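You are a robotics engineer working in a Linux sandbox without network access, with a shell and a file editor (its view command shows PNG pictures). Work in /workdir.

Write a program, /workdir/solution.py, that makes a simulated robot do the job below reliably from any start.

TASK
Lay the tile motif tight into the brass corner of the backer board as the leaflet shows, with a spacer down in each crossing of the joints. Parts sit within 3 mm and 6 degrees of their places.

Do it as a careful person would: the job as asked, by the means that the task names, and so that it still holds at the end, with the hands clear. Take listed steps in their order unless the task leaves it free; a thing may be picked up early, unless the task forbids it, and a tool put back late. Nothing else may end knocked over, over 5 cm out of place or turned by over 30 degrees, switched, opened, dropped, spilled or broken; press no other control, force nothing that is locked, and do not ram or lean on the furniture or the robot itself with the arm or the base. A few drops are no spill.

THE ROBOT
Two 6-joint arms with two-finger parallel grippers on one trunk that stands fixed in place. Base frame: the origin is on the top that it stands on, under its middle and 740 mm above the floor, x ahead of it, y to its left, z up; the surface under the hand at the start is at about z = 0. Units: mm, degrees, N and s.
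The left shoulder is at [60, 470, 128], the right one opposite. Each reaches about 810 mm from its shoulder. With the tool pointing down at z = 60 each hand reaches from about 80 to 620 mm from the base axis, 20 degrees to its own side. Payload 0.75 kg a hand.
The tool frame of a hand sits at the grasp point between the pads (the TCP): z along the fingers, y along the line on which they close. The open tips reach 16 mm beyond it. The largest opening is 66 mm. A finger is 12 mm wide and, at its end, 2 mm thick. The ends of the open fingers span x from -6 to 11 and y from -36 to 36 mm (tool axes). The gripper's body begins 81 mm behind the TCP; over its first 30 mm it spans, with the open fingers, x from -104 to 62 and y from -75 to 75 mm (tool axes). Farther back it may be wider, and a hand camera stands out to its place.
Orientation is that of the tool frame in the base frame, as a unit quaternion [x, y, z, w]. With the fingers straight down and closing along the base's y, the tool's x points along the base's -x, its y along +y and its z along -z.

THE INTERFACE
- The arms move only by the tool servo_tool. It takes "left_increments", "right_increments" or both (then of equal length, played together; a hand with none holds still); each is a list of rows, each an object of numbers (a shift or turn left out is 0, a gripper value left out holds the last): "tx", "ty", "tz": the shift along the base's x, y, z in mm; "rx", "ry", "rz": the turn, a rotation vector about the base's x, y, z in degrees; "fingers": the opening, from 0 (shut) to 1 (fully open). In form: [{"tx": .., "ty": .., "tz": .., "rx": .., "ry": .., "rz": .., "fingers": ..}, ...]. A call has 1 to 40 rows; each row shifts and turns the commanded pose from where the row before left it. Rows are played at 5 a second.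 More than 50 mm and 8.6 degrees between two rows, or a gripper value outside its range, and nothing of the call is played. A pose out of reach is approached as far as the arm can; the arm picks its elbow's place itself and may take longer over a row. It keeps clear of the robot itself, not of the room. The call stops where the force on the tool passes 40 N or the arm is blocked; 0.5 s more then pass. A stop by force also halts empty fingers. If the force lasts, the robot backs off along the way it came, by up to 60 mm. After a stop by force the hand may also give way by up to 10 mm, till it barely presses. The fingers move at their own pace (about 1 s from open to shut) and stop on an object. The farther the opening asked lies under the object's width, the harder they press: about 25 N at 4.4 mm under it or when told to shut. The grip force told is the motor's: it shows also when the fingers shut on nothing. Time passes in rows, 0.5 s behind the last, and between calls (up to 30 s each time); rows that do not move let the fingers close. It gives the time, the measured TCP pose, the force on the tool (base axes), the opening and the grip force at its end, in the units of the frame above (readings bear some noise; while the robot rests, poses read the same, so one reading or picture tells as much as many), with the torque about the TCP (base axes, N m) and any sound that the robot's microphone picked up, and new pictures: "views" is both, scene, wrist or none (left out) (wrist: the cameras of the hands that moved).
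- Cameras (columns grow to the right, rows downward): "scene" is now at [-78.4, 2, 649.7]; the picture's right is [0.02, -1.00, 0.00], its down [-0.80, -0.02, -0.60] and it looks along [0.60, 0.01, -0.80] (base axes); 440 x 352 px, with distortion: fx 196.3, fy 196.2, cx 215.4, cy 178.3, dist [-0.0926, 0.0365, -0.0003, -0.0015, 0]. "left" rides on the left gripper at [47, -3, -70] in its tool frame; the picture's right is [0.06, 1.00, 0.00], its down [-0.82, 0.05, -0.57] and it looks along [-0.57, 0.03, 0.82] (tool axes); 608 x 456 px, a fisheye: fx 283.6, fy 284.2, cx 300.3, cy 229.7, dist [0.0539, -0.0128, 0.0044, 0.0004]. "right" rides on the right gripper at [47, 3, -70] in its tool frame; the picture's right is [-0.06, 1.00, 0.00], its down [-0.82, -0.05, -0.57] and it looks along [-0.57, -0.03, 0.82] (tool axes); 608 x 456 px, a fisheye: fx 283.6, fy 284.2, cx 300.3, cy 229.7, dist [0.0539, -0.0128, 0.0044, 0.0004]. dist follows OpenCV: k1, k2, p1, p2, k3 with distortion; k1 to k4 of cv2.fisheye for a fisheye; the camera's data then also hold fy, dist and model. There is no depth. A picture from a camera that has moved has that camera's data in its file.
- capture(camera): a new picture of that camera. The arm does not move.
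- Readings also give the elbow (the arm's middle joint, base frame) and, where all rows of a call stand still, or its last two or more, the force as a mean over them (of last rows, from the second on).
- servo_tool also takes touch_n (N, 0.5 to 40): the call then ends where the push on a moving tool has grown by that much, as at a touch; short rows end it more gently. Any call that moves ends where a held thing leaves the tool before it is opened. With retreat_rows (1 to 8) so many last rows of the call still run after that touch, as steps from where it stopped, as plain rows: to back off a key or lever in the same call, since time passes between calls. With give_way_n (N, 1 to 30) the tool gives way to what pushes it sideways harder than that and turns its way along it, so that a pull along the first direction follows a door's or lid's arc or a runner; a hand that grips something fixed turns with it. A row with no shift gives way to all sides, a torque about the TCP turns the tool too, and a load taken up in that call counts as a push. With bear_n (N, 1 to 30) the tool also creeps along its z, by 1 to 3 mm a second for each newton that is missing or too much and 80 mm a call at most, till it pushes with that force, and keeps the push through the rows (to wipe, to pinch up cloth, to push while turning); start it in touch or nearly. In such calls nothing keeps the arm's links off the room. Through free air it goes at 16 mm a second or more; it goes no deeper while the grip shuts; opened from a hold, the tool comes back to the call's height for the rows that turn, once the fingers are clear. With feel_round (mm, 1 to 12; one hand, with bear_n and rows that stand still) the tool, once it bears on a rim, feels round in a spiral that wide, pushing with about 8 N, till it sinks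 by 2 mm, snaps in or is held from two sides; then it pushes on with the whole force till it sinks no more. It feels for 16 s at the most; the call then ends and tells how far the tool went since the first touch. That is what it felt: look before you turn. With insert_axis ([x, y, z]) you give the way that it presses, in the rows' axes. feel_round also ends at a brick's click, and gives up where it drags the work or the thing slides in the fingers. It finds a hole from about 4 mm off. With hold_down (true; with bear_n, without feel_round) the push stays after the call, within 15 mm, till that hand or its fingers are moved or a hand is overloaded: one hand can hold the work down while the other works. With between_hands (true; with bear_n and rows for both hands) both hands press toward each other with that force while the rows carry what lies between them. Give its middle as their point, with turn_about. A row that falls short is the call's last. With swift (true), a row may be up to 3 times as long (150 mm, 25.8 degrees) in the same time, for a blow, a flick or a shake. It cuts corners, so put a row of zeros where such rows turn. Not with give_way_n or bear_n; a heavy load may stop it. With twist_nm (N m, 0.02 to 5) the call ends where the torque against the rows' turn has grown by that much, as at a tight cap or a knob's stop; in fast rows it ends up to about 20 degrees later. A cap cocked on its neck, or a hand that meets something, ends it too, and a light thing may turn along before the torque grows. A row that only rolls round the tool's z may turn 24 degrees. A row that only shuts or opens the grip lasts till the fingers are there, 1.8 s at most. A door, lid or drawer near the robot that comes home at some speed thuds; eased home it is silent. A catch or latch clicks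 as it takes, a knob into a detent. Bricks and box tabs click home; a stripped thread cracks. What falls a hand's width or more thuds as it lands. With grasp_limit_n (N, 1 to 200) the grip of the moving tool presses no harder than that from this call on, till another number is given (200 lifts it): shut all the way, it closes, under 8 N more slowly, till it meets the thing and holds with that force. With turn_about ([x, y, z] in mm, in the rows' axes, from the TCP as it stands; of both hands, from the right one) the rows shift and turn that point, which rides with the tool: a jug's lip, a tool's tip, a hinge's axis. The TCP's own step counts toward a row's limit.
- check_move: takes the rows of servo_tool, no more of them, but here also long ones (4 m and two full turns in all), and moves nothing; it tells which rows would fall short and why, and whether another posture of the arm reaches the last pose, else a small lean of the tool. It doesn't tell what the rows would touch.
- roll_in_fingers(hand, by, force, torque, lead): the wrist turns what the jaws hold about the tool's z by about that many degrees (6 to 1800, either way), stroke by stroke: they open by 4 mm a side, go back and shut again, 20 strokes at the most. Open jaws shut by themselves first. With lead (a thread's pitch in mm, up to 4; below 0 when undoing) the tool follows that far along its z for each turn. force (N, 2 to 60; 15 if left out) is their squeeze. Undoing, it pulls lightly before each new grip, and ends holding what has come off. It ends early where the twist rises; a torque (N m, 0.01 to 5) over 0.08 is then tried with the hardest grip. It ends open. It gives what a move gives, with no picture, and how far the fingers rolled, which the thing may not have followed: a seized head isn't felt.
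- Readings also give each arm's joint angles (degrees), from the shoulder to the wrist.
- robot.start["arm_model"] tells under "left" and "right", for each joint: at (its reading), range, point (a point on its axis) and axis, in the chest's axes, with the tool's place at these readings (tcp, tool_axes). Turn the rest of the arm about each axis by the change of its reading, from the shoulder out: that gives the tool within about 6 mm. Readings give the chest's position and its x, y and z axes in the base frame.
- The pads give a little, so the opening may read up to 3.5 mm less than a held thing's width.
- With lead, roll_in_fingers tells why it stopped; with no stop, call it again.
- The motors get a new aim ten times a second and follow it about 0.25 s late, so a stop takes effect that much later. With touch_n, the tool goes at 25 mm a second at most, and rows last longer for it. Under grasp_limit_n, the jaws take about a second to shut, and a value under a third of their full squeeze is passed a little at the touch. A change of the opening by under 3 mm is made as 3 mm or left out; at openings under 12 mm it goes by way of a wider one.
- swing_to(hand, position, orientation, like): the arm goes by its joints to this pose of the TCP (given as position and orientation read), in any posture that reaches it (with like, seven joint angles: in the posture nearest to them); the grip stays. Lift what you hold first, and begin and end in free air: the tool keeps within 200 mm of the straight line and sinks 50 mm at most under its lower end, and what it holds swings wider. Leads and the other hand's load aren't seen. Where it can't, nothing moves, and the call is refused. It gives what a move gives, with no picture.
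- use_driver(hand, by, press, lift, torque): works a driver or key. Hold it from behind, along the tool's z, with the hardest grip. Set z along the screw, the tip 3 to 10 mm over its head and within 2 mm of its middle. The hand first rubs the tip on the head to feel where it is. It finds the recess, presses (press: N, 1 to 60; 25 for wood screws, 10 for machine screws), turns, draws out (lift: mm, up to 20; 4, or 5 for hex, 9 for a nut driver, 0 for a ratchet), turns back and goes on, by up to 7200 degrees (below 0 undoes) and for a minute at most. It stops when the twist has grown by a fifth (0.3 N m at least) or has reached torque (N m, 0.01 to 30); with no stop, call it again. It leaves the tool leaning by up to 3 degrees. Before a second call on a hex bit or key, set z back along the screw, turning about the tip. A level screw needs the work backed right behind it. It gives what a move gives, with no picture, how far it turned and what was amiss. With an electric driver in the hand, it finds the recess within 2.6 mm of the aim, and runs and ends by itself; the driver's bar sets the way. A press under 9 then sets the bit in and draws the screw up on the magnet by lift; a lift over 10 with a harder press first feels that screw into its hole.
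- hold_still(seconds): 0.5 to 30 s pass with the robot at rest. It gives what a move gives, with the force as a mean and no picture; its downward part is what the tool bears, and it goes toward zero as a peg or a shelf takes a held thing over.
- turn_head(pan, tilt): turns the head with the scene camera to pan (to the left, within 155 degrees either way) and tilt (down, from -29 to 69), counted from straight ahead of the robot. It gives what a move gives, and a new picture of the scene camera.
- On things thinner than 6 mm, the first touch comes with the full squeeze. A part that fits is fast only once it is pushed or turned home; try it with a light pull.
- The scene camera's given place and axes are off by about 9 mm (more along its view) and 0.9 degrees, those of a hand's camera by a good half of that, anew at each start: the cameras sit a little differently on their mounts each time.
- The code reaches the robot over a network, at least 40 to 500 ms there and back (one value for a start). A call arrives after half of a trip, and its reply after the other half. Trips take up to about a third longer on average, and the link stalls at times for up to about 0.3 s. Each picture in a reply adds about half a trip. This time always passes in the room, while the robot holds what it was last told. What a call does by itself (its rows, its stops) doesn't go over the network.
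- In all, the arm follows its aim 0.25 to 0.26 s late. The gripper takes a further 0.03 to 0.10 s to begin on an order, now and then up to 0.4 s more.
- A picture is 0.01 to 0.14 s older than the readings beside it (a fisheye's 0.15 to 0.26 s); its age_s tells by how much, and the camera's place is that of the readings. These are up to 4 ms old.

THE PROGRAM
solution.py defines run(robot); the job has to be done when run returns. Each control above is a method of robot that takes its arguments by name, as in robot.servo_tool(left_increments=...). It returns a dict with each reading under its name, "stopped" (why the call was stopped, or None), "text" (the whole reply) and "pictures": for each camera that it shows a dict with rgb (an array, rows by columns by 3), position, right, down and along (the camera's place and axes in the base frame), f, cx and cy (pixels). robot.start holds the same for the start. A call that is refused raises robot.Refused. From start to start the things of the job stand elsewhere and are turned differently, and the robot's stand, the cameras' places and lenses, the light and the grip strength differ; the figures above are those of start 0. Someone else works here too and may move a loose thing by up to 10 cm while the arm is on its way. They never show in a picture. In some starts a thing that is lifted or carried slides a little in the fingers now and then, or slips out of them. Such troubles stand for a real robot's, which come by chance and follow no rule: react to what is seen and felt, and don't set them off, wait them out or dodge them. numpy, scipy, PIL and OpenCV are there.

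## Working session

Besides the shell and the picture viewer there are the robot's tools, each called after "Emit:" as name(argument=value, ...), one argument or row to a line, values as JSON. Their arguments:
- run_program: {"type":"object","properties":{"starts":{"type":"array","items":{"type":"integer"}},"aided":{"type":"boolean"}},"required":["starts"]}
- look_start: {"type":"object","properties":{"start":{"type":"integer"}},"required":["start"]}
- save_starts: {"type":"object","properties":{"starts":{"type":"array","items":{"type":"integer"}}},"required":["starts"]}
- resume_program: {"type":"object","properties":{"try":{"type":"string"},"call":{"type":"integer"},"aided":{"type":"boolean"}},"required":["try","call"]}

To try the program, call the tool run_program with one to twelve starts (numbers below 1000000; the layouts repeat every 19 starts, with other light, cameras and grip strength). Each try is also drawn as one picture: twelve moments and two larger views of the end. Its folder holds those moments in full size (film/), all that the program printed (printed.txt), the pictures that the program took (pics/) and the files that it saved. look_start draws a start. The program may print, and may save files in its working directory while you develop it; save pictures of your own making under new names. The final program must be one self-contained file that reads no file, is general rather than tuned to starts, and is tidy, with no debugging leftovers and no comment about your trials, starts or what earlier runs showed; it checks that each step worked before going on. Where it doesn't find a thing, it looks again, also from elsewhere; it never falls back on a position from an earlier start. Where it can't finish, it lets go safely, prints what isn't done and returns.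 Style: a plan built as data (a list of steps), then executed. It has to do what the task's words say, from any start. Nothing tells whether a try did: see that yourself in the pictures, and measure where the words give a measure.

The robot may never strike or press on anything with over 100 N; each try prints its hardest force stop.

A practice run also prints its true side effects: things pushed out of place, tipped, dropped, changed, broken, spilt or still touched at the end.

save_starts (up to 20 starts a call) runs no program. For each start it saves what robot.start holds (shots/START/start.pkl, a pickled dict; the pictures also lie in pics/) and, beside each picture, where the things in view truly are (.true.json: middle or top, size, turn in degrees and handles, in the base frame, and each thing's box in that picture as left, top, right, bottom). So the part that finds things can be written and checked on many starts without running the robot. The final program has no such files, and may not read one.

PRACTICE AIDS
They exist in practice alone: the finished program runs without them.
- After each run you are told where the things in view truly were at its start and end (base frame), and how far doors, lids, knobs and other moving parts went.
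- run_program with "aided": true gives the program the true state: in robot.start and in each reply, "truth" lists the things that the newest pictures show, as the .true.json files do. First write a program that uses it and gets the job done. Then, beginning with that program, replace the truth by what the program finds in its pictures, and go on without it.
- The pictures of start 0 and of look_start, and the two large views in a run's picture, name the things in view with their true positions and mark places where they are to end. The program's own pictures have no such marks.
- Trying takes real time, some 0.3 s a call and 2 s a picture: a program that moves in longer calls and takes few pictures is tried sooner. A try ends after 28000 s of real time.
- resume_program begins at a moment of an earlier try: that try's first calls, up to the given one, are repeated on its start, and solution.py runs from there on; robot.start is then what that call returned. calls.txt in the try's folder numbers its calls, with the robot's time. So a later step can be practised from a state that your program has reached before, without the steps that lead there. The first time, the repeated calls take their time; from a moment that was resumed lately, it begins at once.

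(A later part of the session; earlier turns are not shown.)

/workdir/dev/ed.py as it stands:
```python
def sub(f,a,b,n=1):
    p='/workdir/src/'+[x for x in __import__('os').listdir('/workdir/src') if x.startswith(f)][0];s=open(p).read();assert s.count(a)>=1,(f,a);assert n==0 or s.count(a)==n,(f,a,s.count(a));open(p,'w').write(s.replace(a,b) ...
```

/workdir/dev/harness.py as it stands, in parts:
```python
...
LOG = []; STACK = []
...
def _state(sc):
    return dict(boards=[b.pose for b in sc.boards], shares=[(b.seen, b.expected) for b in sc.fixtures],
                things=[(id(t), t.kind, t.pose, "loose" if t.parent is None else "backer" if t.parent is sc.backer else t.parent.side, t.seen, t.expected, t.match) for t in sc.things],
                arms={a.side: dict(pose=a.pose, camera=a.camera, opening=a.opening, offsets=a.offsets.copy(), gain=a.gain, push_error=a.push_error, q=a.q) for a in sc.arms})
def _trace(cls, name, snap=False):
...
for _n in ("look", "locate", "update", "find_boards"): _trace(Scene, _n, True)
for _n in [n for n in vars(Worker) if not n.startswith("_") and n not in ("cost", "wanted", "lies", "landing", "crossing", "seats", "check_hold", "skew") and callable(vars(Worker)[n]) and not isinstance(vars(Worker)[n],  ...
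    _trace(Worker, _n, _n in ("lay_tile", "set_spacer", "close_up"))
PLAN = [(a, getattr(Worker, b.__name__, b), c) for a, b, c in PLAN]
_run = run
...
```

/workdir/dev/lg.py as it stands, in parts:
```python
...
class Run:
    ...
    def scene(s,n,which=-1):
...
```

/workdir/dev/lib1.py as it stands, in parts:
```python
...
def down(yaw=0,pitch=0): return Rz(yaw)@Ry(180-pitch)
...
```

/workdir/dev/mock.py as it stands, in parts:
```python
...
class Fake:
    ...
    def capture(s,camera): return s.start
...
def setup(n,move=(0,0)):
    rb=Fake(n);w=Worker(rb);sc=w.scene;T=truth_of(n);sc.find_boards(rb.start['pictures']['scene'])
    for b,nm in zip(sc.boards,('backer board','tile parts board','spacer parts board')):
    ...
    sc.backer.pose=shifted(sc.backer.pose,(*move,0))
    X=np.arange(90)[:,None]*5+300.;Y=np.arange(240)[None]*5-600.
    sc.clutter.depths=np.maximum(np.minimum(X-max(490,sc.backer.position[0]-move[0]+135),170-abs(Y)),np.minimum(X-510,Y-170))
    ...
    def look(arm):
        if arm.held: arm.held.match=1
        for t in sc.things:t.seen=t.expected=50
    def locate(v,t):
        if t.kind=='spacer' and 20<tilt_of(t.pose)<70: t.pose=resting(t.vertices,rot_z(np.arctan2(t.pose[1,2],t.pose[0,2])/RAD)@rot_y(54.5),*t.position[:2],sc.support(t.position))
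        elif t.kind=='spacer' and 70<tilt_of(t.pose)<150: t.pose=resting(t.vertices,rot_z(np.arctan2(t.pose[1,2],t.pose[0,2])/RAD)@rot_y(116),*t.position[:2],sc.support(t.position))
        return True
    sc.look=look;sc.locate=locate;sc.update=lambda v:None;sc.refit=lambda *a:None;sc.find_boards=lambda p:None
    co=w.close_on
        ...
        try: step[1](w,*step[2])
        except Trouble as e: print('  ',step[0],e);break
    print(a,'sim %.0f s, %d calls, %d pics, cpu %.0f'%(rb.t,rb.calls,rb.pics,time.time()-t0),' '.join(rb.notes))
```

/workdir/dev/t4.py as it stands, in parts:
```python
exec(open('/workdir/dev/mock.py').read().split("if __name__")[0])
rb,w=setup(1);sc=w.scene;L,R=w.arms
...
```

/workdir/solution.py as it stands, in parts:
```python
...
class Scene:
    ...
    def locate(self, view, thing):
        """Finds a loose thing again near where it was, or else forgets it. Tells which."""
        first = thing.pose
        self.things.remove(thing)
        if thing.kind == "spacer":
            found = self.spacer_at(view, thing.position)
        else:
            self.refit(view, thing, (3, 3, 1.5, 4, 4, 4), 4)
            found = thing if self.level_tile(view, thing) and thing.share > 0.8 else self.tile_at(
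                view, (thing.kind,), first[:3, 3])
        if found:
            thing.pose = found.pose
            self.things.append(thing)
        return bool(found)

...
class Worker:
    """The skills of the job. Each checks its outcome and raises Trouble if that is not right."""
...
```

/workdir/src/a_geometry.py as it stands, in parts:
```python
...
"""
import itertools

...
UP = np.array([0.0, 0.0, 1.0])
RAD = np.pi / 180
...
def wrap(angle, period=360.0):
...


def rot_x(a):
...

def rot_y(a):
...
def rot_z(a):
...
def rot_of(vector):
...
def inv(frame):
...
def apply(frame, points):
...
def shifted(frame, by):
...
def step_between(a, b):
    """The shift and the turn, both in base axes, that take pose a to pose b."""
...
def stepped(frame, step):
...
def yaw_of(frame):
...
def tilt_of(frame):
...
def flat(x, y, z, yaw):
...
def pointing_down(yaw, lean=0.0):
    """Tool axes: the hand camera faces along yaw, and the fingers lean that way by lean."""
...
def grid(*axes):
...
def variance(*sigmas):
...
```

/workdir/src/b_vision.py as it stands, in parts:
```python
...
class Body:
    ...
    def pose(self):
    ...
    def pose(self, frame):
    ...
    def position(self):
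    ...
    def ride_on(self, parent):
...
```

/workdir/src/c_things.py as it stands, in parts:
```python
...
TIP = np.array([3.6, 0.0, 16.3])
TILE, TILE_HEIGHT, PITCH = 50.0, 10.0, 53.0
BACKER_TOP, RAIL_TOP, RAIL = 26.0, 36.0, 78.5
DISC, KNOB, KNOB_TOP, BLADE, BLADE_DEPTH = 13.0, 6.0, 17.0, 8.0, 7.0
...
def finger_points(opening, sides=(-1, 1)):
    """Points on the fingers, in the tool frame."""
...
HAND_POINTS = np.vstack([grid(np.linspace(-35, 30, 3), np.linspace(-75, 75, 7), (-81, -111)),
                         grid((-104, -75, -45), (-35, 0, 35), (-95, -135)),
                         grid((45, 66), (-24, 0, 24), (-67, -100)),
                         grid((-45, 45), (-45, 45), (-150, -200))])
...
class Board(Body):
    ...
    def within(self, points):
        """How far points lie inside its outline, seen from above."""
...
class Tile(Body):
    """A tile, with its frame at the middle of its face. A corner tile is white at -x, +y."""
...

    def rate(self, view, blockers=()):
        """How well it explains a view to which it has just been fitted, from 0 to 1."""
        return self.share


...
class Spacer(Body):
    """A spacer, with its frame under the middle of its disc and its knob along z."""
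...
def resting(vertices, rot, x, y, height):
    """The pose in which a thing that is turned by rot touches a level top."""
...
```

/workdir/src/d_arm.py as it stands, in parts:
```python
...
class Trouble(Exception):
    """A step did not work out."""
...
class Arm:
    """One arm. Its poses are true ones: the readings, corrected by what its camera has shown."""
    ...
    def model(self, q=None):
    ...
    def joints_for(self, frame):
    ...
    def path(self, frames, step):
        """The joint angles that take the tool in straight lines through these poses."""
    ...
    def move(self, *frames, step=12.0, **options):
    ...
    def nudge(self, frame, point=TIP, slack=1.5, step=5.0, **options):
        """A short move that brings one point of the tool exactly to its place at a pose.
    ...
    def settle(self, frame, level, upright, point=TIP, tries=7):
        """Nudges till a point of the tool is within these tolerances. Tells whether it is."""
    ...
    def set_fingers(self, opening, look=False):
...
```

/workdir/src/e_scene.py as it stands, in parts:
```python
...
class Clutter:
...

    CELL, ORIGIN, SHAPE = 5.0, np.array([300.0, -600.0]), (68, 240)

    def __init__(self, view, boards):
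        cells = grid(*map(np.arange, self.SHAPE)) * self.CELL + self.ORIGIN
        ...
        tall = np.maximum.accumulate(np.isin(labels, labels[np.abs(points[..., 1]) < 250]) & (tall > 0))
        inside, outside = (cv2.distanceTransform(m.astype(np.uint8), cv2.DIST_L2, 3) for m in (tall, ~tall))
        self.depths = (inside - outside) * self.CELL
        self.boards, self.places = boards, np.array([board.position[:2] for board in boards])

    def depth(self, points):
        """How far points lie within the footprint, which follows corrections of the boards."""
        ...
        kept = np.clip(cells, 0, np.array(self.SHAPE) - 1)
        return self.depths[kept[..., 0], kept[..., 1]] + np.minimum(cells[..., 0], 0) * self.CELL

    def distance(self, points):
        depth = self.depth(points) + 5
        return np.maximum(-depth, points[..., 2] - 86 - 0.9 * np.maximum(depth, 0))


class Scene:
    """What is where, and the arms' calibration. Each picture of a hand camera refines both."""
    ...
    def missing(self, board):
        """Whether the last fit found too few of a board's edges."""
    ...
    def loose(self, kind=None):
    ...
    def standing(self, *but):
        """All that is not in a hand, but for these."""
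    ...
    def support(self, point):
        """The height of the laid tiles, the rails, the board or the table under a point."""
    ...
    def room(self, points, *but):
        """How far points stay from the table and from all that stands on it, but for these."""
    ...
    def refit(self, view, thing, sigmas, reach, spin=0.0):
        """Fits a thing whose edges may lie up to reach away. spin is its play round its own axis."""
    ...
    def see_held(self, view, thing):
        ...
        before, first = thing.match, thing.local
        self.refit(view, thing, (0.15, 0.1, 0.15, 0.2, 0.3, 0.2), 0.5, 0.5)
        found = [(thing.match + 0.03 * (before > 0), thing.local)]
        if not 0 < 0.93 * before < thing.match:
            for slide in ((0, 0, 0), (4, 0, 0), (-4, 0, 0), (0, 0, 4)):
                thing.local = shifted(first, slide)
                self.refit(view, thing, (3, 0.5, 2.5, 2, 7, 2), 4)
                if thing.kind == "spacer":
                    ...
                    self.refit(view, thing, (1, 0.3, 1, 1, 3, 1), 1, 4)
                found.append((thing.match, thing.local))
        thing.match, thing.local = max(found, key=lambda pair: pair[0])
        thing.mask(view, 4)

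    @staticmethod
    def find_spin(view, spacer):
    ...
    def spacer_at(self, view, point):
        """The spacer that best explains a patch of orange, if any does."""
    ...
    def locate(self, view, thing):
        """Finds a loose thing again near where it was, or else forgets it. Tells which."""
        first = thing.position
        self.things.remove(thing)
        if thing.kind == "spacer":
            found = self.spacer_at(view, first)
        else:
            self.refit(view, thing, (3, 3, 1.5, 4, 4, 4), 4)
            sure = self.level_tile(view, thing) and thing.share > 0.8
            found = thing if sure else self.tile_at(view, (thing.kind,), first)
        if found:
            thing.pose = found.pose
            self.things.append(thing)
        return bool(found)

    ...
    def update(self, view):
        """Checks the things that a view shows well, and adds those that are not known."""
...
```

View /workdir/view/a.png

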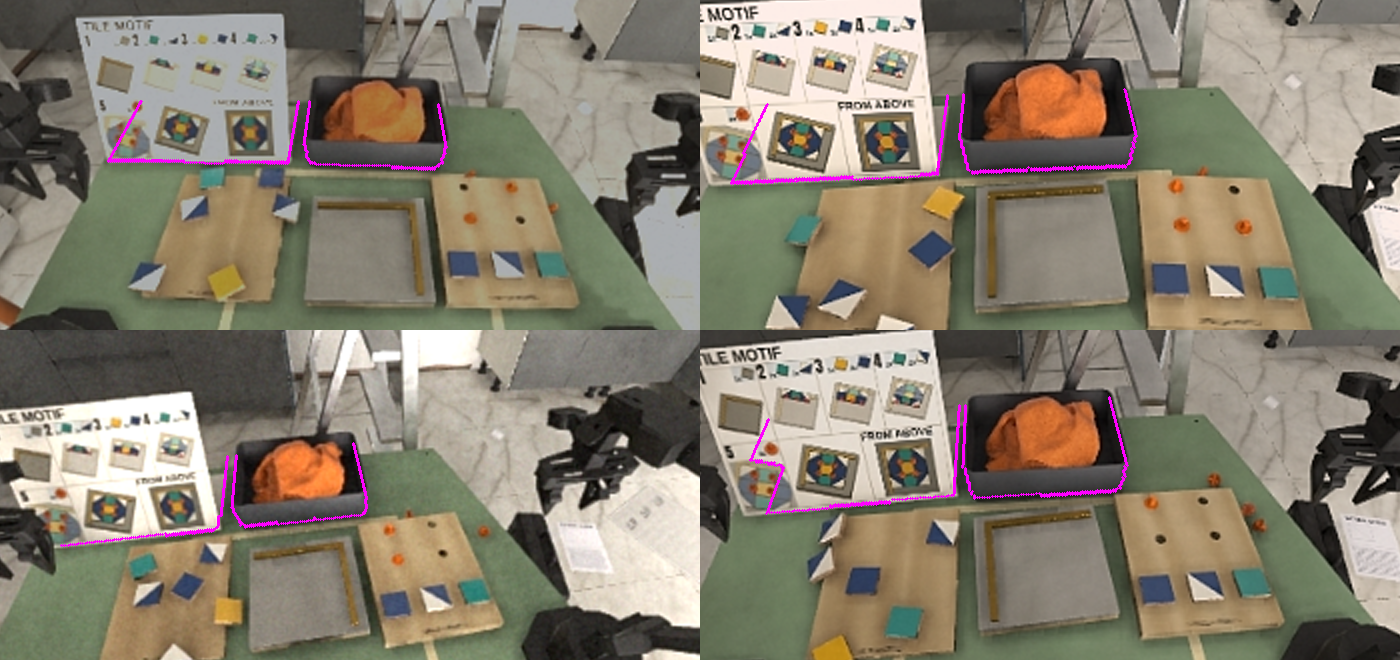

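```bash
cd /workdir; python3 - <<'E'
exec(open('/workdir/dev/ed.py').read())
sub('e','''        inside, outside = (cv2.distanceTransform(m.astype(np.uint8), cv2.DIST_L2, 3) for m in (tall, ~tall))
        self.depths = (inside - outside) * self.CELL
''','''        outside = cv2.distanceTransform((~tall).astype(np.uint8), cv2.DIST_L2, 3)
        self.depths = (np.cumsum(tall, axis=0) - outside) * self.CELL
''')
sub('e','''        return self.depths[kept[..., 0], kept[..., 1]] + np.minimum(cells[..., 0], 0) * self.CELL
''','''        return self.depths[kept[..., 0], kept[..., 1]] + np.minimum(cells[..., 0], 0) * self.CELL
''')
sub('e','depth = self.depth(points) + 5','depth = self.depth(points) + self.OVERHANG')
sub('e','''(68, 240)
''','''(68, 240)
    OVERHANG = 20.0
''')
sub('e','''            for slide in ((0, 0, 0), (4, 0, 0), (-4, 0, 0), (0, 0, 4)):
                thing.local = shifted(first, slide)
''','''            for x, z, turn in ((0, 0, 0), (4, 0, 0), (-4, 0, 0), (0, 4, 0), (0, 0, 16), (0, 0, -16)):
                thing.local = stepped(first, np.array([x, 0, z, 0, turn, 0.0]))
''')
sub('e','''                found.append((thing.match, thing.local))
        thing.match, thing.local = max(found, key=lambda pair: pair[0])
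''','''                found.append((thing.match, thing.local))
                if thing.match > 0.88:
                    break
        thing.match, thing.local = max(found, key=lambda pair: pair[0])
''')
sub('e','''        self.refit(view, thing, (0.15, 0.1, 0.15, 0.2, 0.3, 0.2), 0.5, 0.5)
        found = [(thing.match + 0.03 * (before > 0), thing.local)]
        if not 0 < 0.93 * before < thing.match:
''','''        self.refit(view, thing, (0.15, 0.1, 0.15, 0.2, 0.3, 0.2), 0.5, 0.5)
        found = [(thing.match, thing.local)] if before else []
        if not before or thing.match < max(0.92 * before, 0.6):
''')
sub('e','''        first = thing.position
        self.things.remove(thing)
        if thing.kind == "spacer":
            found = self.spacer_at(view, first)
''','''        first = thing.pose
        self.things.remove(thing)
        if thing.kind == "spacer":
            found = self.spacer_at(view, thing.position)
''')
sub('e','''(thing.kind,), first)
        if found:
            thing.pose = found.pose
''','''(thing.kind,), first[:3, 3])
        if found:
            turn = 0 if thing.kind == "corner" else 90 * round(yaw_of(inv(found.pose) @ first) / 90)
            thing.pose = found.pose @ flat(0, 0, 0, turn)
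''')
E
cat > src/f_work.py <<'E'
# ---------------------------------------------------------------------------------- the work

# The motif row by row from the brass corner: each tile's kind, and how it may be turned.
ANY_WAY = (0, 90, 180, 270)
MOTIF = {(0, 0): ("corner", (0,)), (0, 1): ("teal", ANY_WAY), (0, 2): ("corner", (270,)),
         (1, 0): ("blue", ANY_WAY), (1, 1): ("yellow", ANY_WAY), (1, 2): ("blue", ANY_WAY),
         (2, 0): ("corner", (90,)), (2, 1): ("teal", ANY_WAY), (2, 2): ("corner", (180,))}
CROSSINGS = [(0, 0), (0, 1), (1, 0), (1, 1)]
# Down the rows and along them, in the backer's axes.
OUTWARD = np.array([[0.0, -1.0, 0.0], [1.0, 0.0, 0.0]])
# Tiles are laid with joints a little wide, to take the spacers, and are closed up afterwards.
FIRST_PLACE, LAYING_PITCH = -53.3, 53.8

# Where the hands look from, as x, y to the hand's own side, and the way that the camera faces.
LOOKOUTS = [(210, 290, 0), (330, 300, 0), (440, 300, 0)]
MORE_LOOKOUTS = [(480, 400, 30), (330, 450, 60), (170, 380, 100), (200, 160, -110),
                 (420, 150, -40), (330, 300, -90), (380, 280, 150), (330, 60, -70)]


def held_at(point, rot):
    """The pose of a tool that is turned by rot and has its fingertips at a point."""
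    return pose(point - rot @ TIP, rot)


def raised(frame, by):
    return shifted(frame, UP * by)


def tile_grip(turn, lean):
    """The tool's pose in the frame of a tile that it holds."""
    return held_at(UP * (0.04 * abs(lean) - 6.3), pointing_down(turn, lean))


def spacer_grip(height, turn, lean):
    """The tool's pose in the frame of a spacer that it holds at a height."""
    rot = pointing_down(turn, lean)
    return held_at(UP * height + 4 * rot[:, 2], rot)


def price(options):
    """What the cheapest of some (cost, ...) options costs."""
    return min((option[0] for option in options), default=np.inf)


def cheapest(options, what):
    """The rest of the (cost, ...) option that costs least."""
    if not np.isfinite(price(options)):
        raise Trouble(f"no hand can {what}")
    return min(options, key=lambda option: option[0])[1:]


class Handler:
    """Moving about, looking, taking and putting down. What does not work out raises Trouble."""

    def __init__(self, robot):
        self.robot, self.scene = robot, Scene(robot)
        self.arms, self.backer = self.scene.arms, self.scene.backer

    def cost(self, arm, frame, points, *but, margin=1.0):
        """How awkward and how tight a pose is for a hand, and the way down to it."""
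        strain = arm.strain(frame)
        if np.isfinite(strain):
            strain += arm.strain(raised(frame, 40))
        if not np.isfinite(strain):
            return np.inf
        body = self.scene.room(apply(frame, HAND_POINTS))
        if body < 8:
            return np.inf
        tips = self.scene.room(np.vstack([apply(raised(frame, z), points) for z in (0, 10)]), *but)
        if tips < margin:
            return np.inf
        return strain + np.clip(1 - body / 30, 0, 1) + np.clip(1 - (tips - margin) / 3, 0, 1)

    def travel(self, arm, goal, opening=None):
        """Takes a hand to a pose, with the other one out of the way. Gives the view from there."""
        for other in self.arms:
            if other is not arm:
                self.park(other)
        self.cruise(arm, goal, opening, look=True)
        return self.scene.look(arm)

    def cruise(self, arm, goal, opening=None, look=False):
        """Moves a hand to a pose, as low as clears everything on the way."""
        points = np.vstack([arm.points(), arm.points(opening), HAND_POINTS])
        for height in range(60, 260, 15):
            start, end = (raised(f, max(height - f[2, 3], 0)) for f in (arm.pose, goal))
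            level = arm.path([start, end], 36)[len(arm.path([start], 36)) - 1:]
            if all(self.scene.room(apply(arm.model(q), points)) > 14 for q in level):
                break
        arm.move(start, end, goal, step=36, opening=opening, look=look)

    def park(self, arm):
        if not arm.parked:
            goal = pose((270, -440 * arm.linkage.sign, 200), pointing_down(0))
            if self.scene.clutter is None:
                arm.move(goal, step=36)
            else:
                self.cruise(arm, goal)
            arm.parked = True

    def clear_hands(self):
        for arm in self.arms:
            self.park(arm)

    def find_boards(self):
        if self.scene.clutter is None:
            self.clear_hands()
            self.scene.find_boards(self.robot.capture(camera="scene")["pictures"]["scene"])

    def look_from(self, arm, x, y, facing):
        """Looks down from over a place, if the hand gets there. Gives the view."""
        frame = pose((x, y, 180), pointing_down(facing))
        if not np.isfinite(arm.strain(frame)):
            return None
        view = self.travel(arm, frame, Arm.FULL_OPENING)
        self.scene.update(view)
        return view

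    def survey(self):
        """Looks over the backer and the parts with both hands, and further while any is missing."""
        for arm in self.arms[::-1]:
            side = -arm.linkage.sign
            self.look_from(arm, *self.backer.position[:2] + (-15, 45 * side), 0)
            for x, y, facing in LOOKOUTS:
                self.look_from(arm, x, y * side, facing * side)
        for arm, (x, y, facing) in itertools.product(self.arms, MORE_LOOKOUTS):
            if not self.all_known():
                self.look_from(arm, x, -y * arm.linkage.sign, -facing * arm.linkage.sign)

    def all_known(self):
        kinds = [thing.kind for thing in self.scene.things]
        wanted = [kind for kind, _ in MOTIF.values()] + ["spacer"] * len(CROSSINGS)
        return all(kinds.count(kind) >= wanted.count(kind) for kind in wanted)

    def find_again(self, view, thing):
        if not self.scene.locate(view, thing):
            self.scene.update(view)
            raise Trouble(f"a {thing.kind} part is not where it was")

    def at_hand(self, kind):
        """The loose things of a kind. One that has strayed onto the backer has to go first."""
        things = self.scene.loose(kind)
        if not things:
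            raise Trouble(f"no {kind} part is to be seen")
        return [thing for thing in things if self.backer.within(thing.position) > 0] or things

    def close_on(self, arm, thing, grip, width):
        """From just above a thing, takes it and lifts it."""
        frame, opening = thing.pose @ grip, arm.opening
        arm.nudge(frame)
        if not arm.settle(frame, 2.0, 1.4):
            raise Trouble(f"the fingers do not get down round a {thing.kind} part")
        arm.set_fingers(0)
        if not arm.grips(width):
            arm.set_fingers(opening)
            raise Trouble(f"the fingers missed a {thing.kind} part")
        slide = (inv(arm.pose) @ thing.pose - inv(grip))[:3, 3] * (1, 0, 1)
        thing.parent, thing.local, thing.match = arm, shifted(inv(grip), slide), 0
        arm.held, arm.held_width = thing, width
        arm.move(raised(arm.pose, 30), step=8, look=True)
        self.check_hold(arm)
        self.scene.look(arm)

    @staticmethod
    def check_hold(arm):
        if not arm.grips(arm.held_width):
            raise Trouble(f"a {arm.held.kind} part has slipped out of the fingers")

    def carry(self, arm, place):
        """Takes the held thing to a little above a pose."""
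        self.travel(arm, raised(place, 30) @ inv(arm.held.local))
        self.check_hold(arm)

    def bring(self, arm, place):
        """A short move of the held thing to a pose, and a look at where it has got."""
        arm.nudge(place @ inv(arm.held.local), arm.held.local[:3, 3], look=True)
        self.check_hold(arm)
        self.scene.look(arm)

    def lower(self, arm, place, height, level, upright):
        """Brings the held thing to a height over place(), within these tolerances."""
        for _ in range(10):
            self.bring(arm, raised(place(), height))
            miss = step_between(arm.held.pose, raised(place(), height))
            if (np.hypot(*miss[:2]) < level and abs(miss[2]) < upright
                    and np.abs(miss[3:]).max() < 3 and arm.held.match > 0.5):
                return
        raise Trouble(f"a {arm.held.kind} part does not get to its place")

    def let_go(self, arm, spare):
        """Opens the fingers by a little and lifts them clear. Gives the view from there."""
        arm.set_fingers(arm.held_width + spare)
        arm.held.ride_on(None)
        arm.held = None
        arm.nudge(raised(arm.pose, 22), step=4, look=True)
        return self.scene.look(arm)

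    def free_places(self, arm):
        """Where a hand could put down what it holds, the best first: (tool's axes, spot)."""
        thing, places = arm.held, []
        spots = [apply(board.pose, (x, y, board.height)) for board in self.scene.boards[1:]
                 for x, y in grid((-78, -26, 26, 78), (-100, -50, 0, 50, 100))]
        if thing.kind != "spacer":
            spots += [apply(self.backer.pose, (x, -y, BACKER_TOP)) for x, y in grid(*[(0, 35, 70)] * 2)]
        spots = [s for s in spots if all(t.distance(s) > 42 for t in self.scene.standing(*self.scene.boards))]
        for turn in range(0, 360, 30):
            def awkward(lean):
                tilt = tilt_of(pointing_down(turn, lean) @ thing.local[:3, :3])
                return max(tilt - 48 * (thing.kind == "spacer"), 0) / 4 + (lean / 40) ** 2

            for lean, spot in itertools.product(sorted(range(-42, 43, 3), key=awkward)[:9:4], spots):
                rot = pointing_down(turn, lean)
                cost = awkward(lean) + arm.strain(held_at(spot, rot))
                cost += min(arm.strain(held_at(spot, pointing_down(turn, -lean))), 1)
                places.append((cost + np.linalg.norm(spot - thing.position) / 300, rot, spot))
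        return [place[1:] for place in sorted(places, key=lambda p: p[0]) if np.isfinite(place[0])]

    def set_down(self, arm, suits=lambda thing: True):
        """Puts what a hand holds on a free place, as upright as it can, and so that it suits."""
        thing, points = arm.held, finger_points(arm.held_width + 12)

        def place():
            return resting(thing.vertices, rot @ thing.local[:3, :3], *spot)

        for rot, spot in self.free_places(arm):
            if np.isfinite(self.cost(arm, place() @ inv(thing.local), points)) and suits(thing.left_at(place())):
                break
        else:
            raise Trouble(f"there is no place to put a {thing.kind} part down")
        self.carry(arm, place())
        for height in (9, 0.5):
            self.bring(arm, raised(place(), height))
        self.find_again(self.let_go(arm, 12), thing)

    def free_hands(self):
        """Lifts the hands out of the work, and puts down what they still hold."""
        for arm in self.arms:
            if arm.held and not arm.grips(arm.held_width):
                self.scene.things.remove(arm.held)
                arm.held = None
            if arm.pose[2, 3] < 80:
                arm.move(raised(arm.pose, 25), step=8)
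            if arm.held:
                self.set_down(arm)

    def give_up(self):
        """Leaves the work with the hands empty and clear of it."""
        with contextlib.suppress(Trouble):
            self.free_hands()
        for arm in self.arms:
            with contextlib.suppress(Trouble):
                if arm.held:
                    arm.move(raised(arm.pose, 2 - self.scene.room(apply(arm.pose, arm.points()))), step=5)
                    self.let_go(arm, 12)
            with contextlib.suppress(Trouble):
                self.park(arm)


class Tiler(Handler):
    """The skills of the job. Each returns at once if its work is done, and checks its outcome."""

    def __init__(self, robot):
        super().__init__(robot)
        self.closed_up = set()

    # -- tiles

    def lies(self, slot):
        """How far from the backer's middle a laid tile lies, down the rows and along them."""
        return OUTWARD @ self.scene.tiles[slot].local[:3, 3]

    def skew(self, slot):
        return abs(wrap(yaw_of(self.scene.tiles[slot].local), 90))

    def wanted(self, slot):
        """Where a tile is to lie, so that its joints will take the spacers."""
        wanted = FIRST_PLACE + LAYING_PITCH * np.array(slot)
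        for axis, before in enumerate([(slot[0] - 1, slot[1]), (slot[0], slot[1] - 1)]):
            if before in self.scene.tiles:
                behind = self.lies(before)[axis] + TILE / 2 * self.skew(before) * RAD
                wanted[axis] = max(wanted[axis], behind + LAYING_PITCH - 0.5)
        return wanted

    def landing(self, slot, turn, grip):
        """Where a tile is set down: short of its place, with room for the finger on the inside."""
        closing = rot_z(turn) @ grip[:3, 1]
        finger_room = 3.5 + 0.07 * (180 - tilt_of(grip))
        gaps = np.where(np.equal(slot, 0), 5.2, 2.0) + finger_room * np.abs(OUTWARD @ closing)
        return self.backer.pose @ pose((self.wanted(slot) + gaps) @ OUTWARD + UP * RAIL_TOP, rot_z(turn))

    def tile_grips(self, tile):
        """The ways to take a tile, as (cost, arm, grip, opening)."""
        grips = []
        for arm, way, lean in itertools.product(self.arms, ANY_WAY, (0, 12, -12, 24, -24)):
            grip = tile_grip(way, lean)
            for extra, opening in ((0, Arm.FULL_OPENING), (2, TILE + 6)):
                cost = self.cost(arm, tile.pose @ grip, finger_points(opening), tile, margin=0.5)
                if np.isfinite(cost):
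                    grips.append((cost + extra + (lean / 35) ** 2, arm, grip, opening))
                    break
        return grips

    def tile_ways(self, grips, slot):
        """The ways on to a slot from these grips, as (cost, arm, grip, opening, turn)."""
        ways = []
        for (cost, arm, grip, opening), turn in itertools.product(grips, MOTIF[slot][1]):
            frame = self.landing(slot, turn, grip) @ grip
            ways.append((cost + self.cost(arm, frame, np.array([(0, 0, -60.0)])), arm, grip, opening, turn))
        return ways

    def choose_tile(self, slot):
        """Shares the loose tiles of a kind out among its open slots. Gives this slot's tile."""
        kind = MOTIF[slot][0]
        tiles = self.at_hand(kind)
        others = [s for s in MOTIF if MOTIF[s][0] == kind and s not in self.scene.tiles and s != slot]
        costs = [[min(price(self.tile_ways(grips, s)), 30 if grips or s != slot else 90)
                  for s in [slot, *others][:len(tiles)]] for grips in map(self.tile_grips, tiles)]
        return tiles[linear_sum_assignment(np.transpose(costs))[1][0]]

    def take_tile(self, arm, tile, grip, opening):
        def over(height):
            return shifted(tile.pose @ grip, height * tile.pose[:3, 2])

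        self.find_again(self.travel(arm, over(45), opening), tile)
        if not np.isfinite(self.cost(arm, over(0), finger_points(opening), tile, margin=-1)):
            raise Trouble(f"a {tile.kind} tile does not lie as it did")
        arm.move(over(14), look=True)
        self.find_again(self.scene.look(arm), tile)
        arm.settle(over(14), (opening - TILE) / 4, 4.0)
        self.close_on(arm, tile, grip, TILE)

    def place_tile(self, slot):
        """Sets a tile down near its slot, by way of a free place if no hand can do it at once."""
        tile = self.choose_tile(slot)
        grips = self.tile_grips(tile)
        if not np.isfinite(price(self.tile_ways(grips, slot))):
            arm, grip, opening = cheapest(grips, f"take a {tile.kind} tile")
            self.take_tile(arm, tile, grip, opening)
            self.set_down(arm, lambda there: price(self.tile_ways(self.tile_grips(there), slot)) < 8)
            grips = self.tile_grips(tile)
        arm, grip, opening, turn = cheapest(self.tile_ways(grips, slot), "take a tile to its place")
        self.take_tile(arm, tile, grip, opening)

        def place():
            return self.landing(slot, turn, grip)

        self.carry(arm, place())
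        self.lower(arm, place, 14, 1.8, 3.0)
        self.lower(arm, place, -0.2, 2.6, 1.6)
        self.find_again(self.let_go(arm, 3.5), tile)

    def claim_tile(self, slot):
        """Counts a loose tile as laid if pushes will get it into a slot. Tells whether one is."""
        kind, turns = MOTIF[slot]
        for tile in self.scene.loose(kind):
            local = inv(self.backer.pose) @ tile.pose
            left = OUTWARD @ local[:3, 3] - self.wanted(slot)
            if (left.min() > -1.5 and left.max() < 22 and tilt_of(local) < 5
                    and abs(local[2, 3] - RAIL_TOP) < 3.5
                    and any(abs(wrap(yaw_of(local) - turn)) < 12 for turn in turns)):
                tile.parent, tile.slot = self.backer, slot
                tile.local = flat(*local[:2, 3], RAIL_TOP, yaw_of(local))
                tile.doubt = variance(1, 1, 0, 0, 0, 1)
                self.closed_up.discard(slot)
        return slot in self.scene.tiles

    def push_tile(self, slot, axis, to):
        """Sets one fingertip down behind a tile and closes the jaws till the tile lies at to."""
        tile, out = self.scene.tiles[slot], OUTWARD[axis]

        def fingertip(side, opening=Arm.FULL_OPENING):
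            return TIP + (0, side * opening / 2, 0)

        def stance(side, lean):
            rot = pointing_down(np.arctan2(out[1], out[0]) / RAD - 90 * side, lean) @ rot_x(15 * side)
            point = tile.local[:3, 3] + out * (TILE / 2 + 4.5) + UP * (0.06 * abs(lean) - 7.4)
            return self.backer.pose @ pose(point - rot @ fingertip(side), rot)

        def effort(arm, side, lean):
            frame, points = stance(side, lean), finger_points(Arm.FULL_OPENING)
            turning = abs(arm.joints_for(frame)[5] - arm.q[5]) / 400
            return (self.cost(arm, frame, points, tile, self.backer, margin=0.5)
                    + (lean / 25) ** 2 + turning + arm.parked)

        def finger_beyond(opening):
            """How far the fingertip is from the backer's middle, less half a tile."""
            return out @ apply(inv(self.backer.pose) @ arm.pose, fingertip(side, opening)) - TILE / 2

        choices = itertools.product(self.arms, (-1, 1), (0, 10, -10, 20, -20, 30, -30))
        arm, side, lean = cheapest([(effort(*choice), *choice) for choice in choices], "push a tile")
        self.travel(arm, raised(stance(side, lean), 15), Arm.FULL_OPENING)
        arm.settle(raised(stance(side, lean), 15), 2.0, 4.0, fingertip(side))
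        arm.nudge(stance(side, lean), fingertip(side), look=True)
        self.scene.look(arm)
        if not arm.settle(stance(side, lean), 3.2, 2.2, fingertip(side)):
            raise Trouble("a finger does not get down behind a tile")
        at_rail = slot[axis] == 0
        for _ in range(3):
            left = self.lies(slot)[axis] - to
            if left < (0.7 if at_rail else 0.3):
                break
            goal = to + (-0.5 if at_rail else 0.5 if left > 1.2 else 0)
            opening = (goal + arm.push_error - finger_beyond(0)) / (finger_beyond(1) - finger_beyond(0))
            if arm.opening - opening < 3.5:
                arm.set_fingers(arm.opening + 4)
            arm.set_fingers(max(opening, 14), look=True)
            tile.local = shifted(tile.local, out * (max(goal, to) - self.lies(slot)[axis]))
            tile.doubt = variance(2, 2, 0, 0, 0, 2.5)
            self.scene.look(arm)
            if tile.share < 0.45:
                raise Trouble("a pushed tile is not where it should be")
            error = np.clip(finger_beyond(arm.opening) - self.lies(slot)[axis], -2, 2)
            arm.push_error += 0.6 * (error - arm.push_error)
        arm.set_fingers(arm.opening + 6)
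        arm.nudge(raised(arm.pose, 20), step=7)

    def lay_tile(self, slot):
        if slot not in self.scene.tiles and not self.claim_tile(slot):
            self.place_tile(slot)
            if not self.claim_tile(slot):
                raise Trouble("a tile has not come down where it should")
        for _ in range(6):
            left = self.lies(slot) - self.wanted(slot) - np.where(np.equal(slot, 0), 1.0, 0.5)
            if slot in self.closed_up or left.max() < 0:
                self.closed_up.add(slot)
                return
            self.push_tile(slot, left.argmax(), self.wanted(slot)[left.argmax()])
        raise Trouble("a tile does not close up to its place")

    def close_up(self):
        """Pushes the outer tiles in, where the joints are still wide."""
        for axis, line in itertools.product((0, 1), (1, 0, 2)):
            slot = (line, 2) if axis else (2, line)
            if self.lies(slot)[axis] > PITCH + 0.7:
                self.push_tile(slot, axis, PITCH)

    # -- spacers

    def seat(self, crossing, turn=0):
        """A spacer's pose in the middle of the opening between four tiles."""
        around = {step: self.scene.tiles[crossing[0] + step[0], crossing[1] + step[1]]
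                  for step in itertools.product((0, 1), (0, 1))}
        middle = np.mean([tile.local[:3, 3] for tile in around.values()], axis=0)
        corners = np.array([OUTWARD @ min(apply(tile.local, Tile.vertices),
                                          key=lambda corner: np.linalg.norm(corner - middle))
                            for tile in around.values()])
        before = np.array(list(around)) == 0
        low, high = np.where(before, corners, -99).max(0), np.where(before, 99, corners).min(0)
        return self.backer.pose @ pose((low + high) / 2 @ OUTWARD + UP * RAIL_TOP, rot_z(turn))

    def seatings(self, arm, crossing, grip):
        """The four ways to turn a spacer in a crossing, as (cost, turn)."""
        seat, points = self.seat(crossing), finger_points(2 * KNOB + 10)
        return [(self.cost(arm, seat @ flat(0, 0, 0, turn) @ grip, points, margin=0), turn)
                for turn in ANY_WAY]

    def spacer_ways(self, spacer, crossing):
        """The ways to take a spacer by its knob straight to a crossing, as (cost, arm, grip).

        The fingers lean against its axis, so that the hand's camera sees the cross under the disc.
        """
        ways = []
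        for arm, lean, turn in itertools.product(self.arms, (40, 46, 34, 28), range(0, 90, 15)):
            own = []
            for grip in (spacer_grip(10, turn + quarter, lean) for quarter in ANY_WAY):
                frame = spacer.pose @ grip
                if frame[2, 2] < -0.68:
                    cost = self.cost(arm, frame, finger_points(2 * KNOB + 10), spacer)
                    own.append((cost + 3 * (1 + frame[2, 2]) + 2 * abs(frame[2, 1]), grip))
            if np.isfinite(price(own)):
                cost = price(own) + price(self.seatings(arm, crossing, own[0][1])) + abs(lean - 40) / 6
                ways.append((cost + arm.parked, arm, *cheapest(own, "take a spacer")))
        return ways

    def righting_ways(self, spacer):
        """The ways to take a spacer by its rim so as to put it down more upright."""
        ways, about_face = [], pose(2 * TIP * (1, 0, 0), rot_z(180))
        for turn, lean in itertools.product(range(0, 360, 10), range(4, 181, 8)):
            grip = spacer_grip(1, turn, lean)
            for arm, way in itertools.product(self.arms, (grip, grip @ about_face)):
                frame = spacer.pose @ way
                if frame[2, 2] < -0.72 and abs(frame[2, 1]) < 0.45:
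                    cost = self.cost(arm, frame, finger_points(2 * DISC + 10), spacer)
                    cost += max(lean - 76, 0) / 8 + 3 * abs(frame[2, 1]) + 2 * (1 + frame[2, 2])
                    ways.append((cost + arm.parked, arm, way))
        return ways

    def take_spacer(self, arm, spacer, grip, width):
        """Takes a spacer, unless it turns out to lie otherwise. Tells whether it did."""
        for back in (34, 14):
            before, frame = spacer.pose, spacer.pose @ grip
            goal = shifted(frame, -back * frame[:3, 2])
            if back > 20:
                view = self.travel(arm, goal, width + 24)
            else:
                arm.move(goal, opening=width + 10, look=True)
                view = self.scene.look(arm)
            self.find_again(view, spacer)
            if before[:3, 2] @ spacer.pose[:3, 2] < np.cos(14 * RAD):
                return False
            tipping = rot_of(np.cross(before[:3, 2], spacer.pose[:3, 2]) / RAD)
            grip = inv(spacer.pose) @ pose(spacer.position, tipping @ before[:3, :3]) @ grip
        frame = spacer.pose @ grip
        arm.settle(shifted(frame, -14 * frame[:3, 2]), 2.5, 4.0)
        self.close_on(arm, spacer, grip, width)
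        return True

    def fetch_spacer(self, crossing):
        """Takes a spacer by its knob, after righting one if need be. Gives the hand."""
        def suits(spacer):
            return tilt_of(spacer.pose) > 90 or np.isfinite(price(self.spacer_ways(spacer, crossing)))

        for _ in range(8):
            spacers = self.at_hand("spacer")
            ways = [(*way, s) for s in spacers for way in self.spacer_ways(s, crossing)]
            if np.isfinite(price(ways)):
                arm, grip, spacer = cheapest(ways, "take a spacer")
                if self.take_spacer(arm, spacer, grip, 2 * KNOB):
                    return arm
            else:
                ways = [(*way, s) for s in spacers for way in self.righting_ways(s)]
                arm, grip, spacer = cheapest(ways, "right a spacer")
                if self.take_spacer(arm, spacer, grip, 2 * DISC):
                    self.set_down(arm, suits)
        raise Trouble("no spacer gets into the fingers")

    def is_down(self, view, spacer, crossing):
        """Whether a view shows a spacer down in a crossing."""
        found = []
        for height in (0, 3.5, BLADE_DEPTH):
            spacer.pose = raised(self.seat(crossing), height)
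            self.scene.refit(view, spacer, (0.7, 0.7, 1.5, 3, 3, 0.1), 3)
            found.append((spacer.match, spacer.pose))
        match, spacer.pose = max(found, key=lambda pair: pair[0])
        return match > 0.7 and spacer.position[2] < RAIL_TOP + 2 and tilt_of(spacer.pose) < 6

    def set_spacer(self, crossing):
        if crossing in self.scene.spacers:
            return
        arm = self.fetch_spacer(crossing)
        spacer = arm.held
        turn, = cheapest(self.seatings(arm, crossing, inv(spacer.local)), "take a spacer to its crossing")
        tool = self.seat(crossing, turn) @ inv(spacer.local)

        def place():
            return self.seat(crossing, 90 * round(yaw_of(inv(self.backer.pose) @ tool @ spacer.local) / 90))

        self.carry(arm, place())
        for _ in range(10):
            if spacer.position[2] > RAIL_TOP + BLADE_DEPTH - 1.5:
                self.lower(arm, place, BLADE_DEPTH + 2.5, 1.3, 2.0)
            self.bring(arm, place())
            if spacer.position[2] < RAIL_TOP + 1.6:
                break
        else:
            raise Trouble("a spacer does not go into its crossing")
        if not self.is_down(self.let_go(arm, 10), spacer, crossing):
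            raise Trouble("a spacer is not down in its crossing")
        spacer.ride_on(self.backer)
        spacer.slot = crossing

    # -- the finished work

    def inspect(self):
        """Looks over the motif, and checks each part against its place."""
        x, y = self.backer.position[:2]
        arm = min(self.arms, key=lambda a: a.strain(pose((x - 20, y, 180), pointing_down(0))) + a.parked)
        view = self.look_from(arm, x - 20, y, 0)
        if view is None or len(self.scene.tiles) < len(MOTIF):
            raise Trouble("not all tiles are to be seen in their places")
        for crossing, spacer in self.scene.spacers.items():
            if not self.is_down(view, spacer, crossing):
                spacer.ride_on(None)
                raise Trouble("a spacer has come out of its crossing")
        for slot in MOTIF:
            if np.linalg.norm(self.lies(slot) - PITCH * (np.array(slot) - 1)) > 2.7 or self.skew(slot) > 5:
                raise Trouble("a tile is off its place")


E
cat > src/g_plan.py <<'E'
# ---------------------------------------------------------------------------------- the plan

TRIES = 5
PLAN = [
    ("free the hands", Tiler.free_hands, ()),
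    ("find the boards", Tiler.find_boards, ()),
    ("find the parts", Tiler.survey, ()),
    *[(f"lay the {kind} tile in row {row + 1}, column {column + 1}", Tiler.lay_tile, ((row, column),))
      for (row, column), (kind, _) in MOTIF.items()],
    *[(f"set spacer {i + 1}", Tiler.set_spacer, (crossing,)) for i, crossing in enumerate(CROSSINGS)],
    ("close up the joints", Tiler.close_up, ()),
    ("check the motif", Tiler.inspect, ()),
    ("clear the hands", Tiler.clear_hands, ()),
]


def carry_out(tiler):
    """Goes through the plan. Gives the number of the step that went wrong, if one did."""
    for number, (name, skill, arguments) in enumerate(PLAN):
        try:
            skill(tiler, *arguments)
        except Trouble as trouble:
            print(f"{name}: {trouble}")
            return number
    return None


def run(robot):
    tiler, setbacks = Tiler(robot), []
    while (failed := carry_out(tiler)) is not None:
        setbacks.append(failed)
        if setbacks.count(failed) == TRIES:
            tiler.give_up()
            print("Not done:", "; ".join(name for name, _, _ in PLAN[max(setbacks):-1]))
            return
    print("The motif is laid and its spacers are set.")
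E
python3 - <<'E'
exec(open('/workdir/dev/ed.py').read())
sub('a','import itertools','import contextlib\nimport itertools')
sub('c','''    def rate(self, view, blockers=()):
        """How well it explains''','''    def left_at(self, frame):
        """Its like, as it comes to rest when it is let go of at a pose."""
        return Tile(frame, self.kind)

    def rate(self, view, blockers=()):
        """How well it explains''')
sub('c','''    def rate(self, view, blockers=()):
        """How well its silhouette''','''    def left_at(self, frame):
        """Its like, as it comes to rest when it is let go of at a pose."""
        tilt = 0 if tilt_of(frame) < 15 else 54.5 if tilt_of(frame) < 68 else 116
        rot = rot_z(np.arctan2(frame[1, 2], frame[0, 2]) / RAD) @ rot_y(tilt)
        return Spacer(resting(self.vertices, rot, *frame[:2, 3], apply(frame, self.vertices)[:, 2].min()))

    def rate(self, view, blockers=()):
        """How well its silhouette''')
p='/workdir/dev/harness.py';s=open(p).read()
s=s.replace('''for _n in [n for n in vars(Worker) if not n.startswith("_") and n not in ("cost", "wanted", "lies", "landing", "crossing", "seats", "check_hold", "skew") and callable(vars(Worker)[n]) and not isinstance(vars(Worker)[n], staticmethod)]:
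    _trace(Worker, _n, _n in ("lay_tile", "set_spacer", "close_up"))
PLAN = [(a, getattr(Worker, b.__name__, b), c) for a, b, c in PLAN]''','''for _c in (Handler, Tiler):
  for _n in [n for n in vars(_c) if not n.startswith("_") and n not in ("cost", "wanted", "lies", "landing", "seat", "seatings", "check_hold", "skew", "bring") and callable(vars(_c)[n]) and not isinstance(vars(_c)[n], staticmethod)]:
    _trace(_c, _n, _n in ("lay_tile", "set_spacer", "close_up", "is_down", "inspect"))
PLAN = [(a, getattr(Tiler, b.__name__, b), c) for a, b, c in PLAN]''')
s=s.replace('''        except Trouble as e:
            if not getattr(e, "logged", 0):
                e.logged = 1; LOG.append(dict(what="trouble", n=SPY.n, text=str(e), stack=list(STACK)))
            raise
''','''        except Exception as e:
            if not getattr(e, "logged", 0):
                if not isinstance(e, Trouble):
                    e = Trouble("BUG " + traceback.format_exc()[-500:])
                e.logged = 1; LOG.append(dict(what="trouble", n=SPY.n, text=str(e), stack=list(STACK)))
            raise e
''')
s=s.replace('''    return dict(boards=''','''    return dict(clutter=sc.clutter and (sc.clutter.depths, sc.clutter.places), slots={id(t): t.slot for t in sc.things}, boards=''')
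s=s.replace('push_error=a.push_error, q=a.q','push_error=a.push_error, q=a.q, parked=a.parked, held_width=a.held_width')
open(p,'w').write(s)
p='/workdir/dev/mock.py';s=open(p).read()
s=s.replace('Worker(rb)','Tiler(rb)')
a=s.index("    X=np.arange(90)");b=s.index("    plain=")
s=s[:a]+'''    X=np.arange(68)[:,None]*5+300.;Y=np.arange(240)[None]*5-600.;sb=sc.boards[2].position;fx=527 if sb[0]>312 else 477;cy=np.round((sb[1]+240)/50)*50-(-15 if sb[1]>-250 else -15)
    sc.clutter.depths=np.minimum(X-fx,np.where(Y<cy-150,Y-(cy-150),999));sc.clutter.places=np.array([b.position[:2] for b in sc.boards])
'''+s[b:]
s=s.replace("sc.refit=lambda *a:None","w.is_down=lambda *a:True")
s=s.replace("        if arm.held: arm.held.match=1\n        for t in sc.things:t.seen=t.expected=50","        if arm.held: arm.held.match=1\n        for t in sc.things:t.seen=t.expected=50\n        return 1")
s=s.replace("        return True\n    sc.look","        elif t.kind!='spacer' and tilt_of(t.pose)<9: t.pose=flat(*t.position[:2],sc.support(t.position-UP*0)+10 if sc.backer.within(t.position)<0 else 36,yaw_of(t.pose))\n        return True\n    sc.look")
open(p,'w').write(s)
E
(time python3 dev/mock.py 0 1 2 3 4 5 6 7 8 9) > /tmp/m1 2>&1 & (time python3 dev/mock.py 10 11 12 13 14 15 16 17 18) > /tmp/m2 2>&1; wait; cat /tmp/m1 /tmp/m2
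```

```text
0 sim 589 s, 305 calls, 190 pics, cpu 8 rc0 rt0 lc29 rb0 ly0 lb0 lc0 lt0 lc0 rs0 rs0 rs54 rs54
1 sim 595 s, 305 calls, 190 pics, cpu 9 lc19 rt0 rc0 lb0 ly17 rb0 lc0 lt0 lc0 rs0 rs0 rs0 rs54
   lay the blue tile in row 2, column 3 no hand can take a blue tile
2 sim 247 s, 123 calls, 78 pics, cpu 3 lc0 rt0 rc0 rb0 ly0
3 sim 591 s, 307 calls, 191 pics, cpu 10 lc0 lt19 rc0 lb21 ly0 rb0 lc0 rt0 lc0 ls0 rs0 rs0 rs0
   set spacer 4 no hand can right a spacer
4 sim 530 s, 262 calls, 164 pics, cpu 9 lc0 rt0 rc0 lb22 ly0 rb0 lc0 lt0 rc0 rs0 rs0 rs116 rs54
5 sim 639 s, 325 calls, 204 pics, cpu 12 lc0 lt15 rc0 lb0 ly0 rb0 lc18 rt0 lc0 rs0 rs0 rs0 rs180 rs116 rs54
6 sim 600 s, 314 calls, 197 pics, cpu 11 rc0 rt0 lc0 lb0 ly0 rb0 lc18 lt25 lc0 rs54 rs0 rs0 rs116 rs54
   set spacer 4 no hand can right a spacer
7 sim 513 s, 251 calls, 158 pics, cpu 9 lc0 rt0 rc0 lb0 ly0 rb0 lc0 lt0 lc15 rs0 rs0 rs0
Traceback (most recent call last):
  File "/workdir/dev/mock.py", line 68, in <module>
    try: step[1](w,*step[2])
         ~~~~~~~^^^^^^^^^^^^
  File "/workdir/src/f_work.py", line 540, in set_spacer
    arm = self.fetch_spacer(crossing)
  File "/workdir/src/f_work.py", line 524, in fetch_spacer
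    self.set_down(arm, suits)
    ~~~~~~~~~~~~~^^^^^^^^^^^^
  File "/workdir/src/f_work.py", line 230, in set_down
    self.carry(arm, place())
    ~~~~~~~~~~^^^^^^^^^^^^^^
  File "/workdir/src/f_work.py", line 171, in carry
    self.travel(arm, raised(place, 30) @ inv(arm.held.local))
    ~~~~~~~~~~~^^^^^^^^^^^^^^^^^^^^^^^^^^^^^^^^^^^^^^^^^^^^^^
  File "/workdir/src/f_work.py", line 79, in travel
    self.cruise(arm, goal, opening, look=True)
    ~~~~~~~~~~~^^^^^^^^^^^^^^^^^^^^^^^^^^^^^^^
  File "/workdir/src/f_work.py", line 90, in cruise
    arm.move(start, end, goal, step=36, opening=opening, look=look)
    ~~~~~~~~^^^^^^^^^^^^^^^^^^^^^^^^^^^^^^^^^^^^^^^^^^^^^^^^^^^^^^^
  File "/workdir/src/d_arm.py", line 247, in move
    self.drive(self.path(frames, step), **options)
    ~~~~~~~~~~^^^^^^^^^^^^^^^^^^^^^^^^^^^^^^^^^^^^
  File "/workdir/src/d_arm.py", line 221, in drive
    self.play(aims, **options)
    ~~~~~~~~~^^^^^^^^^^^^^^^^^
  File "/workdir/src/d_arm.py", line 194, in play
    reply = self.robot.servo_tool(**call)
  File "/workdir/dev/mock.py", line 14, in servo_tool
    assert np.linalg.norm(st[:3])<50*m and np.linalg.norm(st[3:])<8.6*m,st
           ^^^^^^^^^^^^^^^^^^^^^^^^^^^^^^^^^^^^^^^^^^^^^^^^^^^^^^^^^^^^
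AssertionError: [ 19.35  17.35   4.97   3.86 -21.35  19.58]

real	1m26.987s
user	1m25.989s
sys	0m0.211s
10 sim 664 s, 335 calls, 211 pics, cpu 12 lc18 rt0 rc0 lb0 ly0 rb0 lc25 lt0 lc0 rs0 rs116 rs54 rs116 rs54 rs116 rs54
11 sim 616 s, 316 calls, 197 pics, cpu 11 lc18 lt0 rc0 lb0 ly18 rb0 lc0 rt0 lc0 rs0 rs0 rs0 rs116 rs54
   lay the corner tile in row 3, column 1 a corner tile does not lie as it did
12 sim 295 s, 149 calls, 94 pics, cpu 5 lc19 lt0 rc0 lb0 ly0 rb0
   lay the blue tile in row 2, column 3 no hand can take a blue tile
13 sim 238 s, 121 calls, 77 pics, cpu 3 lc0 lt0 lc0 lb0 ly0
14 sim 592 s, 305 calls, 190 pics, cpu 10 lc0 lt19 rc0 lb18 ly0 rb0 lc0 rt0 lc19 rs0 rs0 rs0 rs0
15 sim 606 s, 313 calls, 197 pics, cpu 11 lc0 rt0 rc0 lb0 ly0 rb0 lc0 lt0 lc0 rs0 rs0 rs0 rs116 rs54
16 sim 597 s, 305 calls, 190 pics, cpu 11 lc0 rt0 rc0 lb0 ly0 rb0 lc0 lt0 lc0 rs0 rs0 rs0 rs0
17 sim 616 s, 314 calls, 196 pics, cpu 10 lc0 rt0 rc0 lb18 ly0 rb0 lc0 lt0 lc15 rs0 rs0 rs54 rs116 rs54
   lay the blue tile in row 2, column 3 no hand can take a blue tile
18 sim 248 s, 123 calls, 77 pics, cpu 4 lc0 rt0 rc0 lb0 ly0

real	1m22.573s
user	1m21.582s
sys	0m0.208s
```

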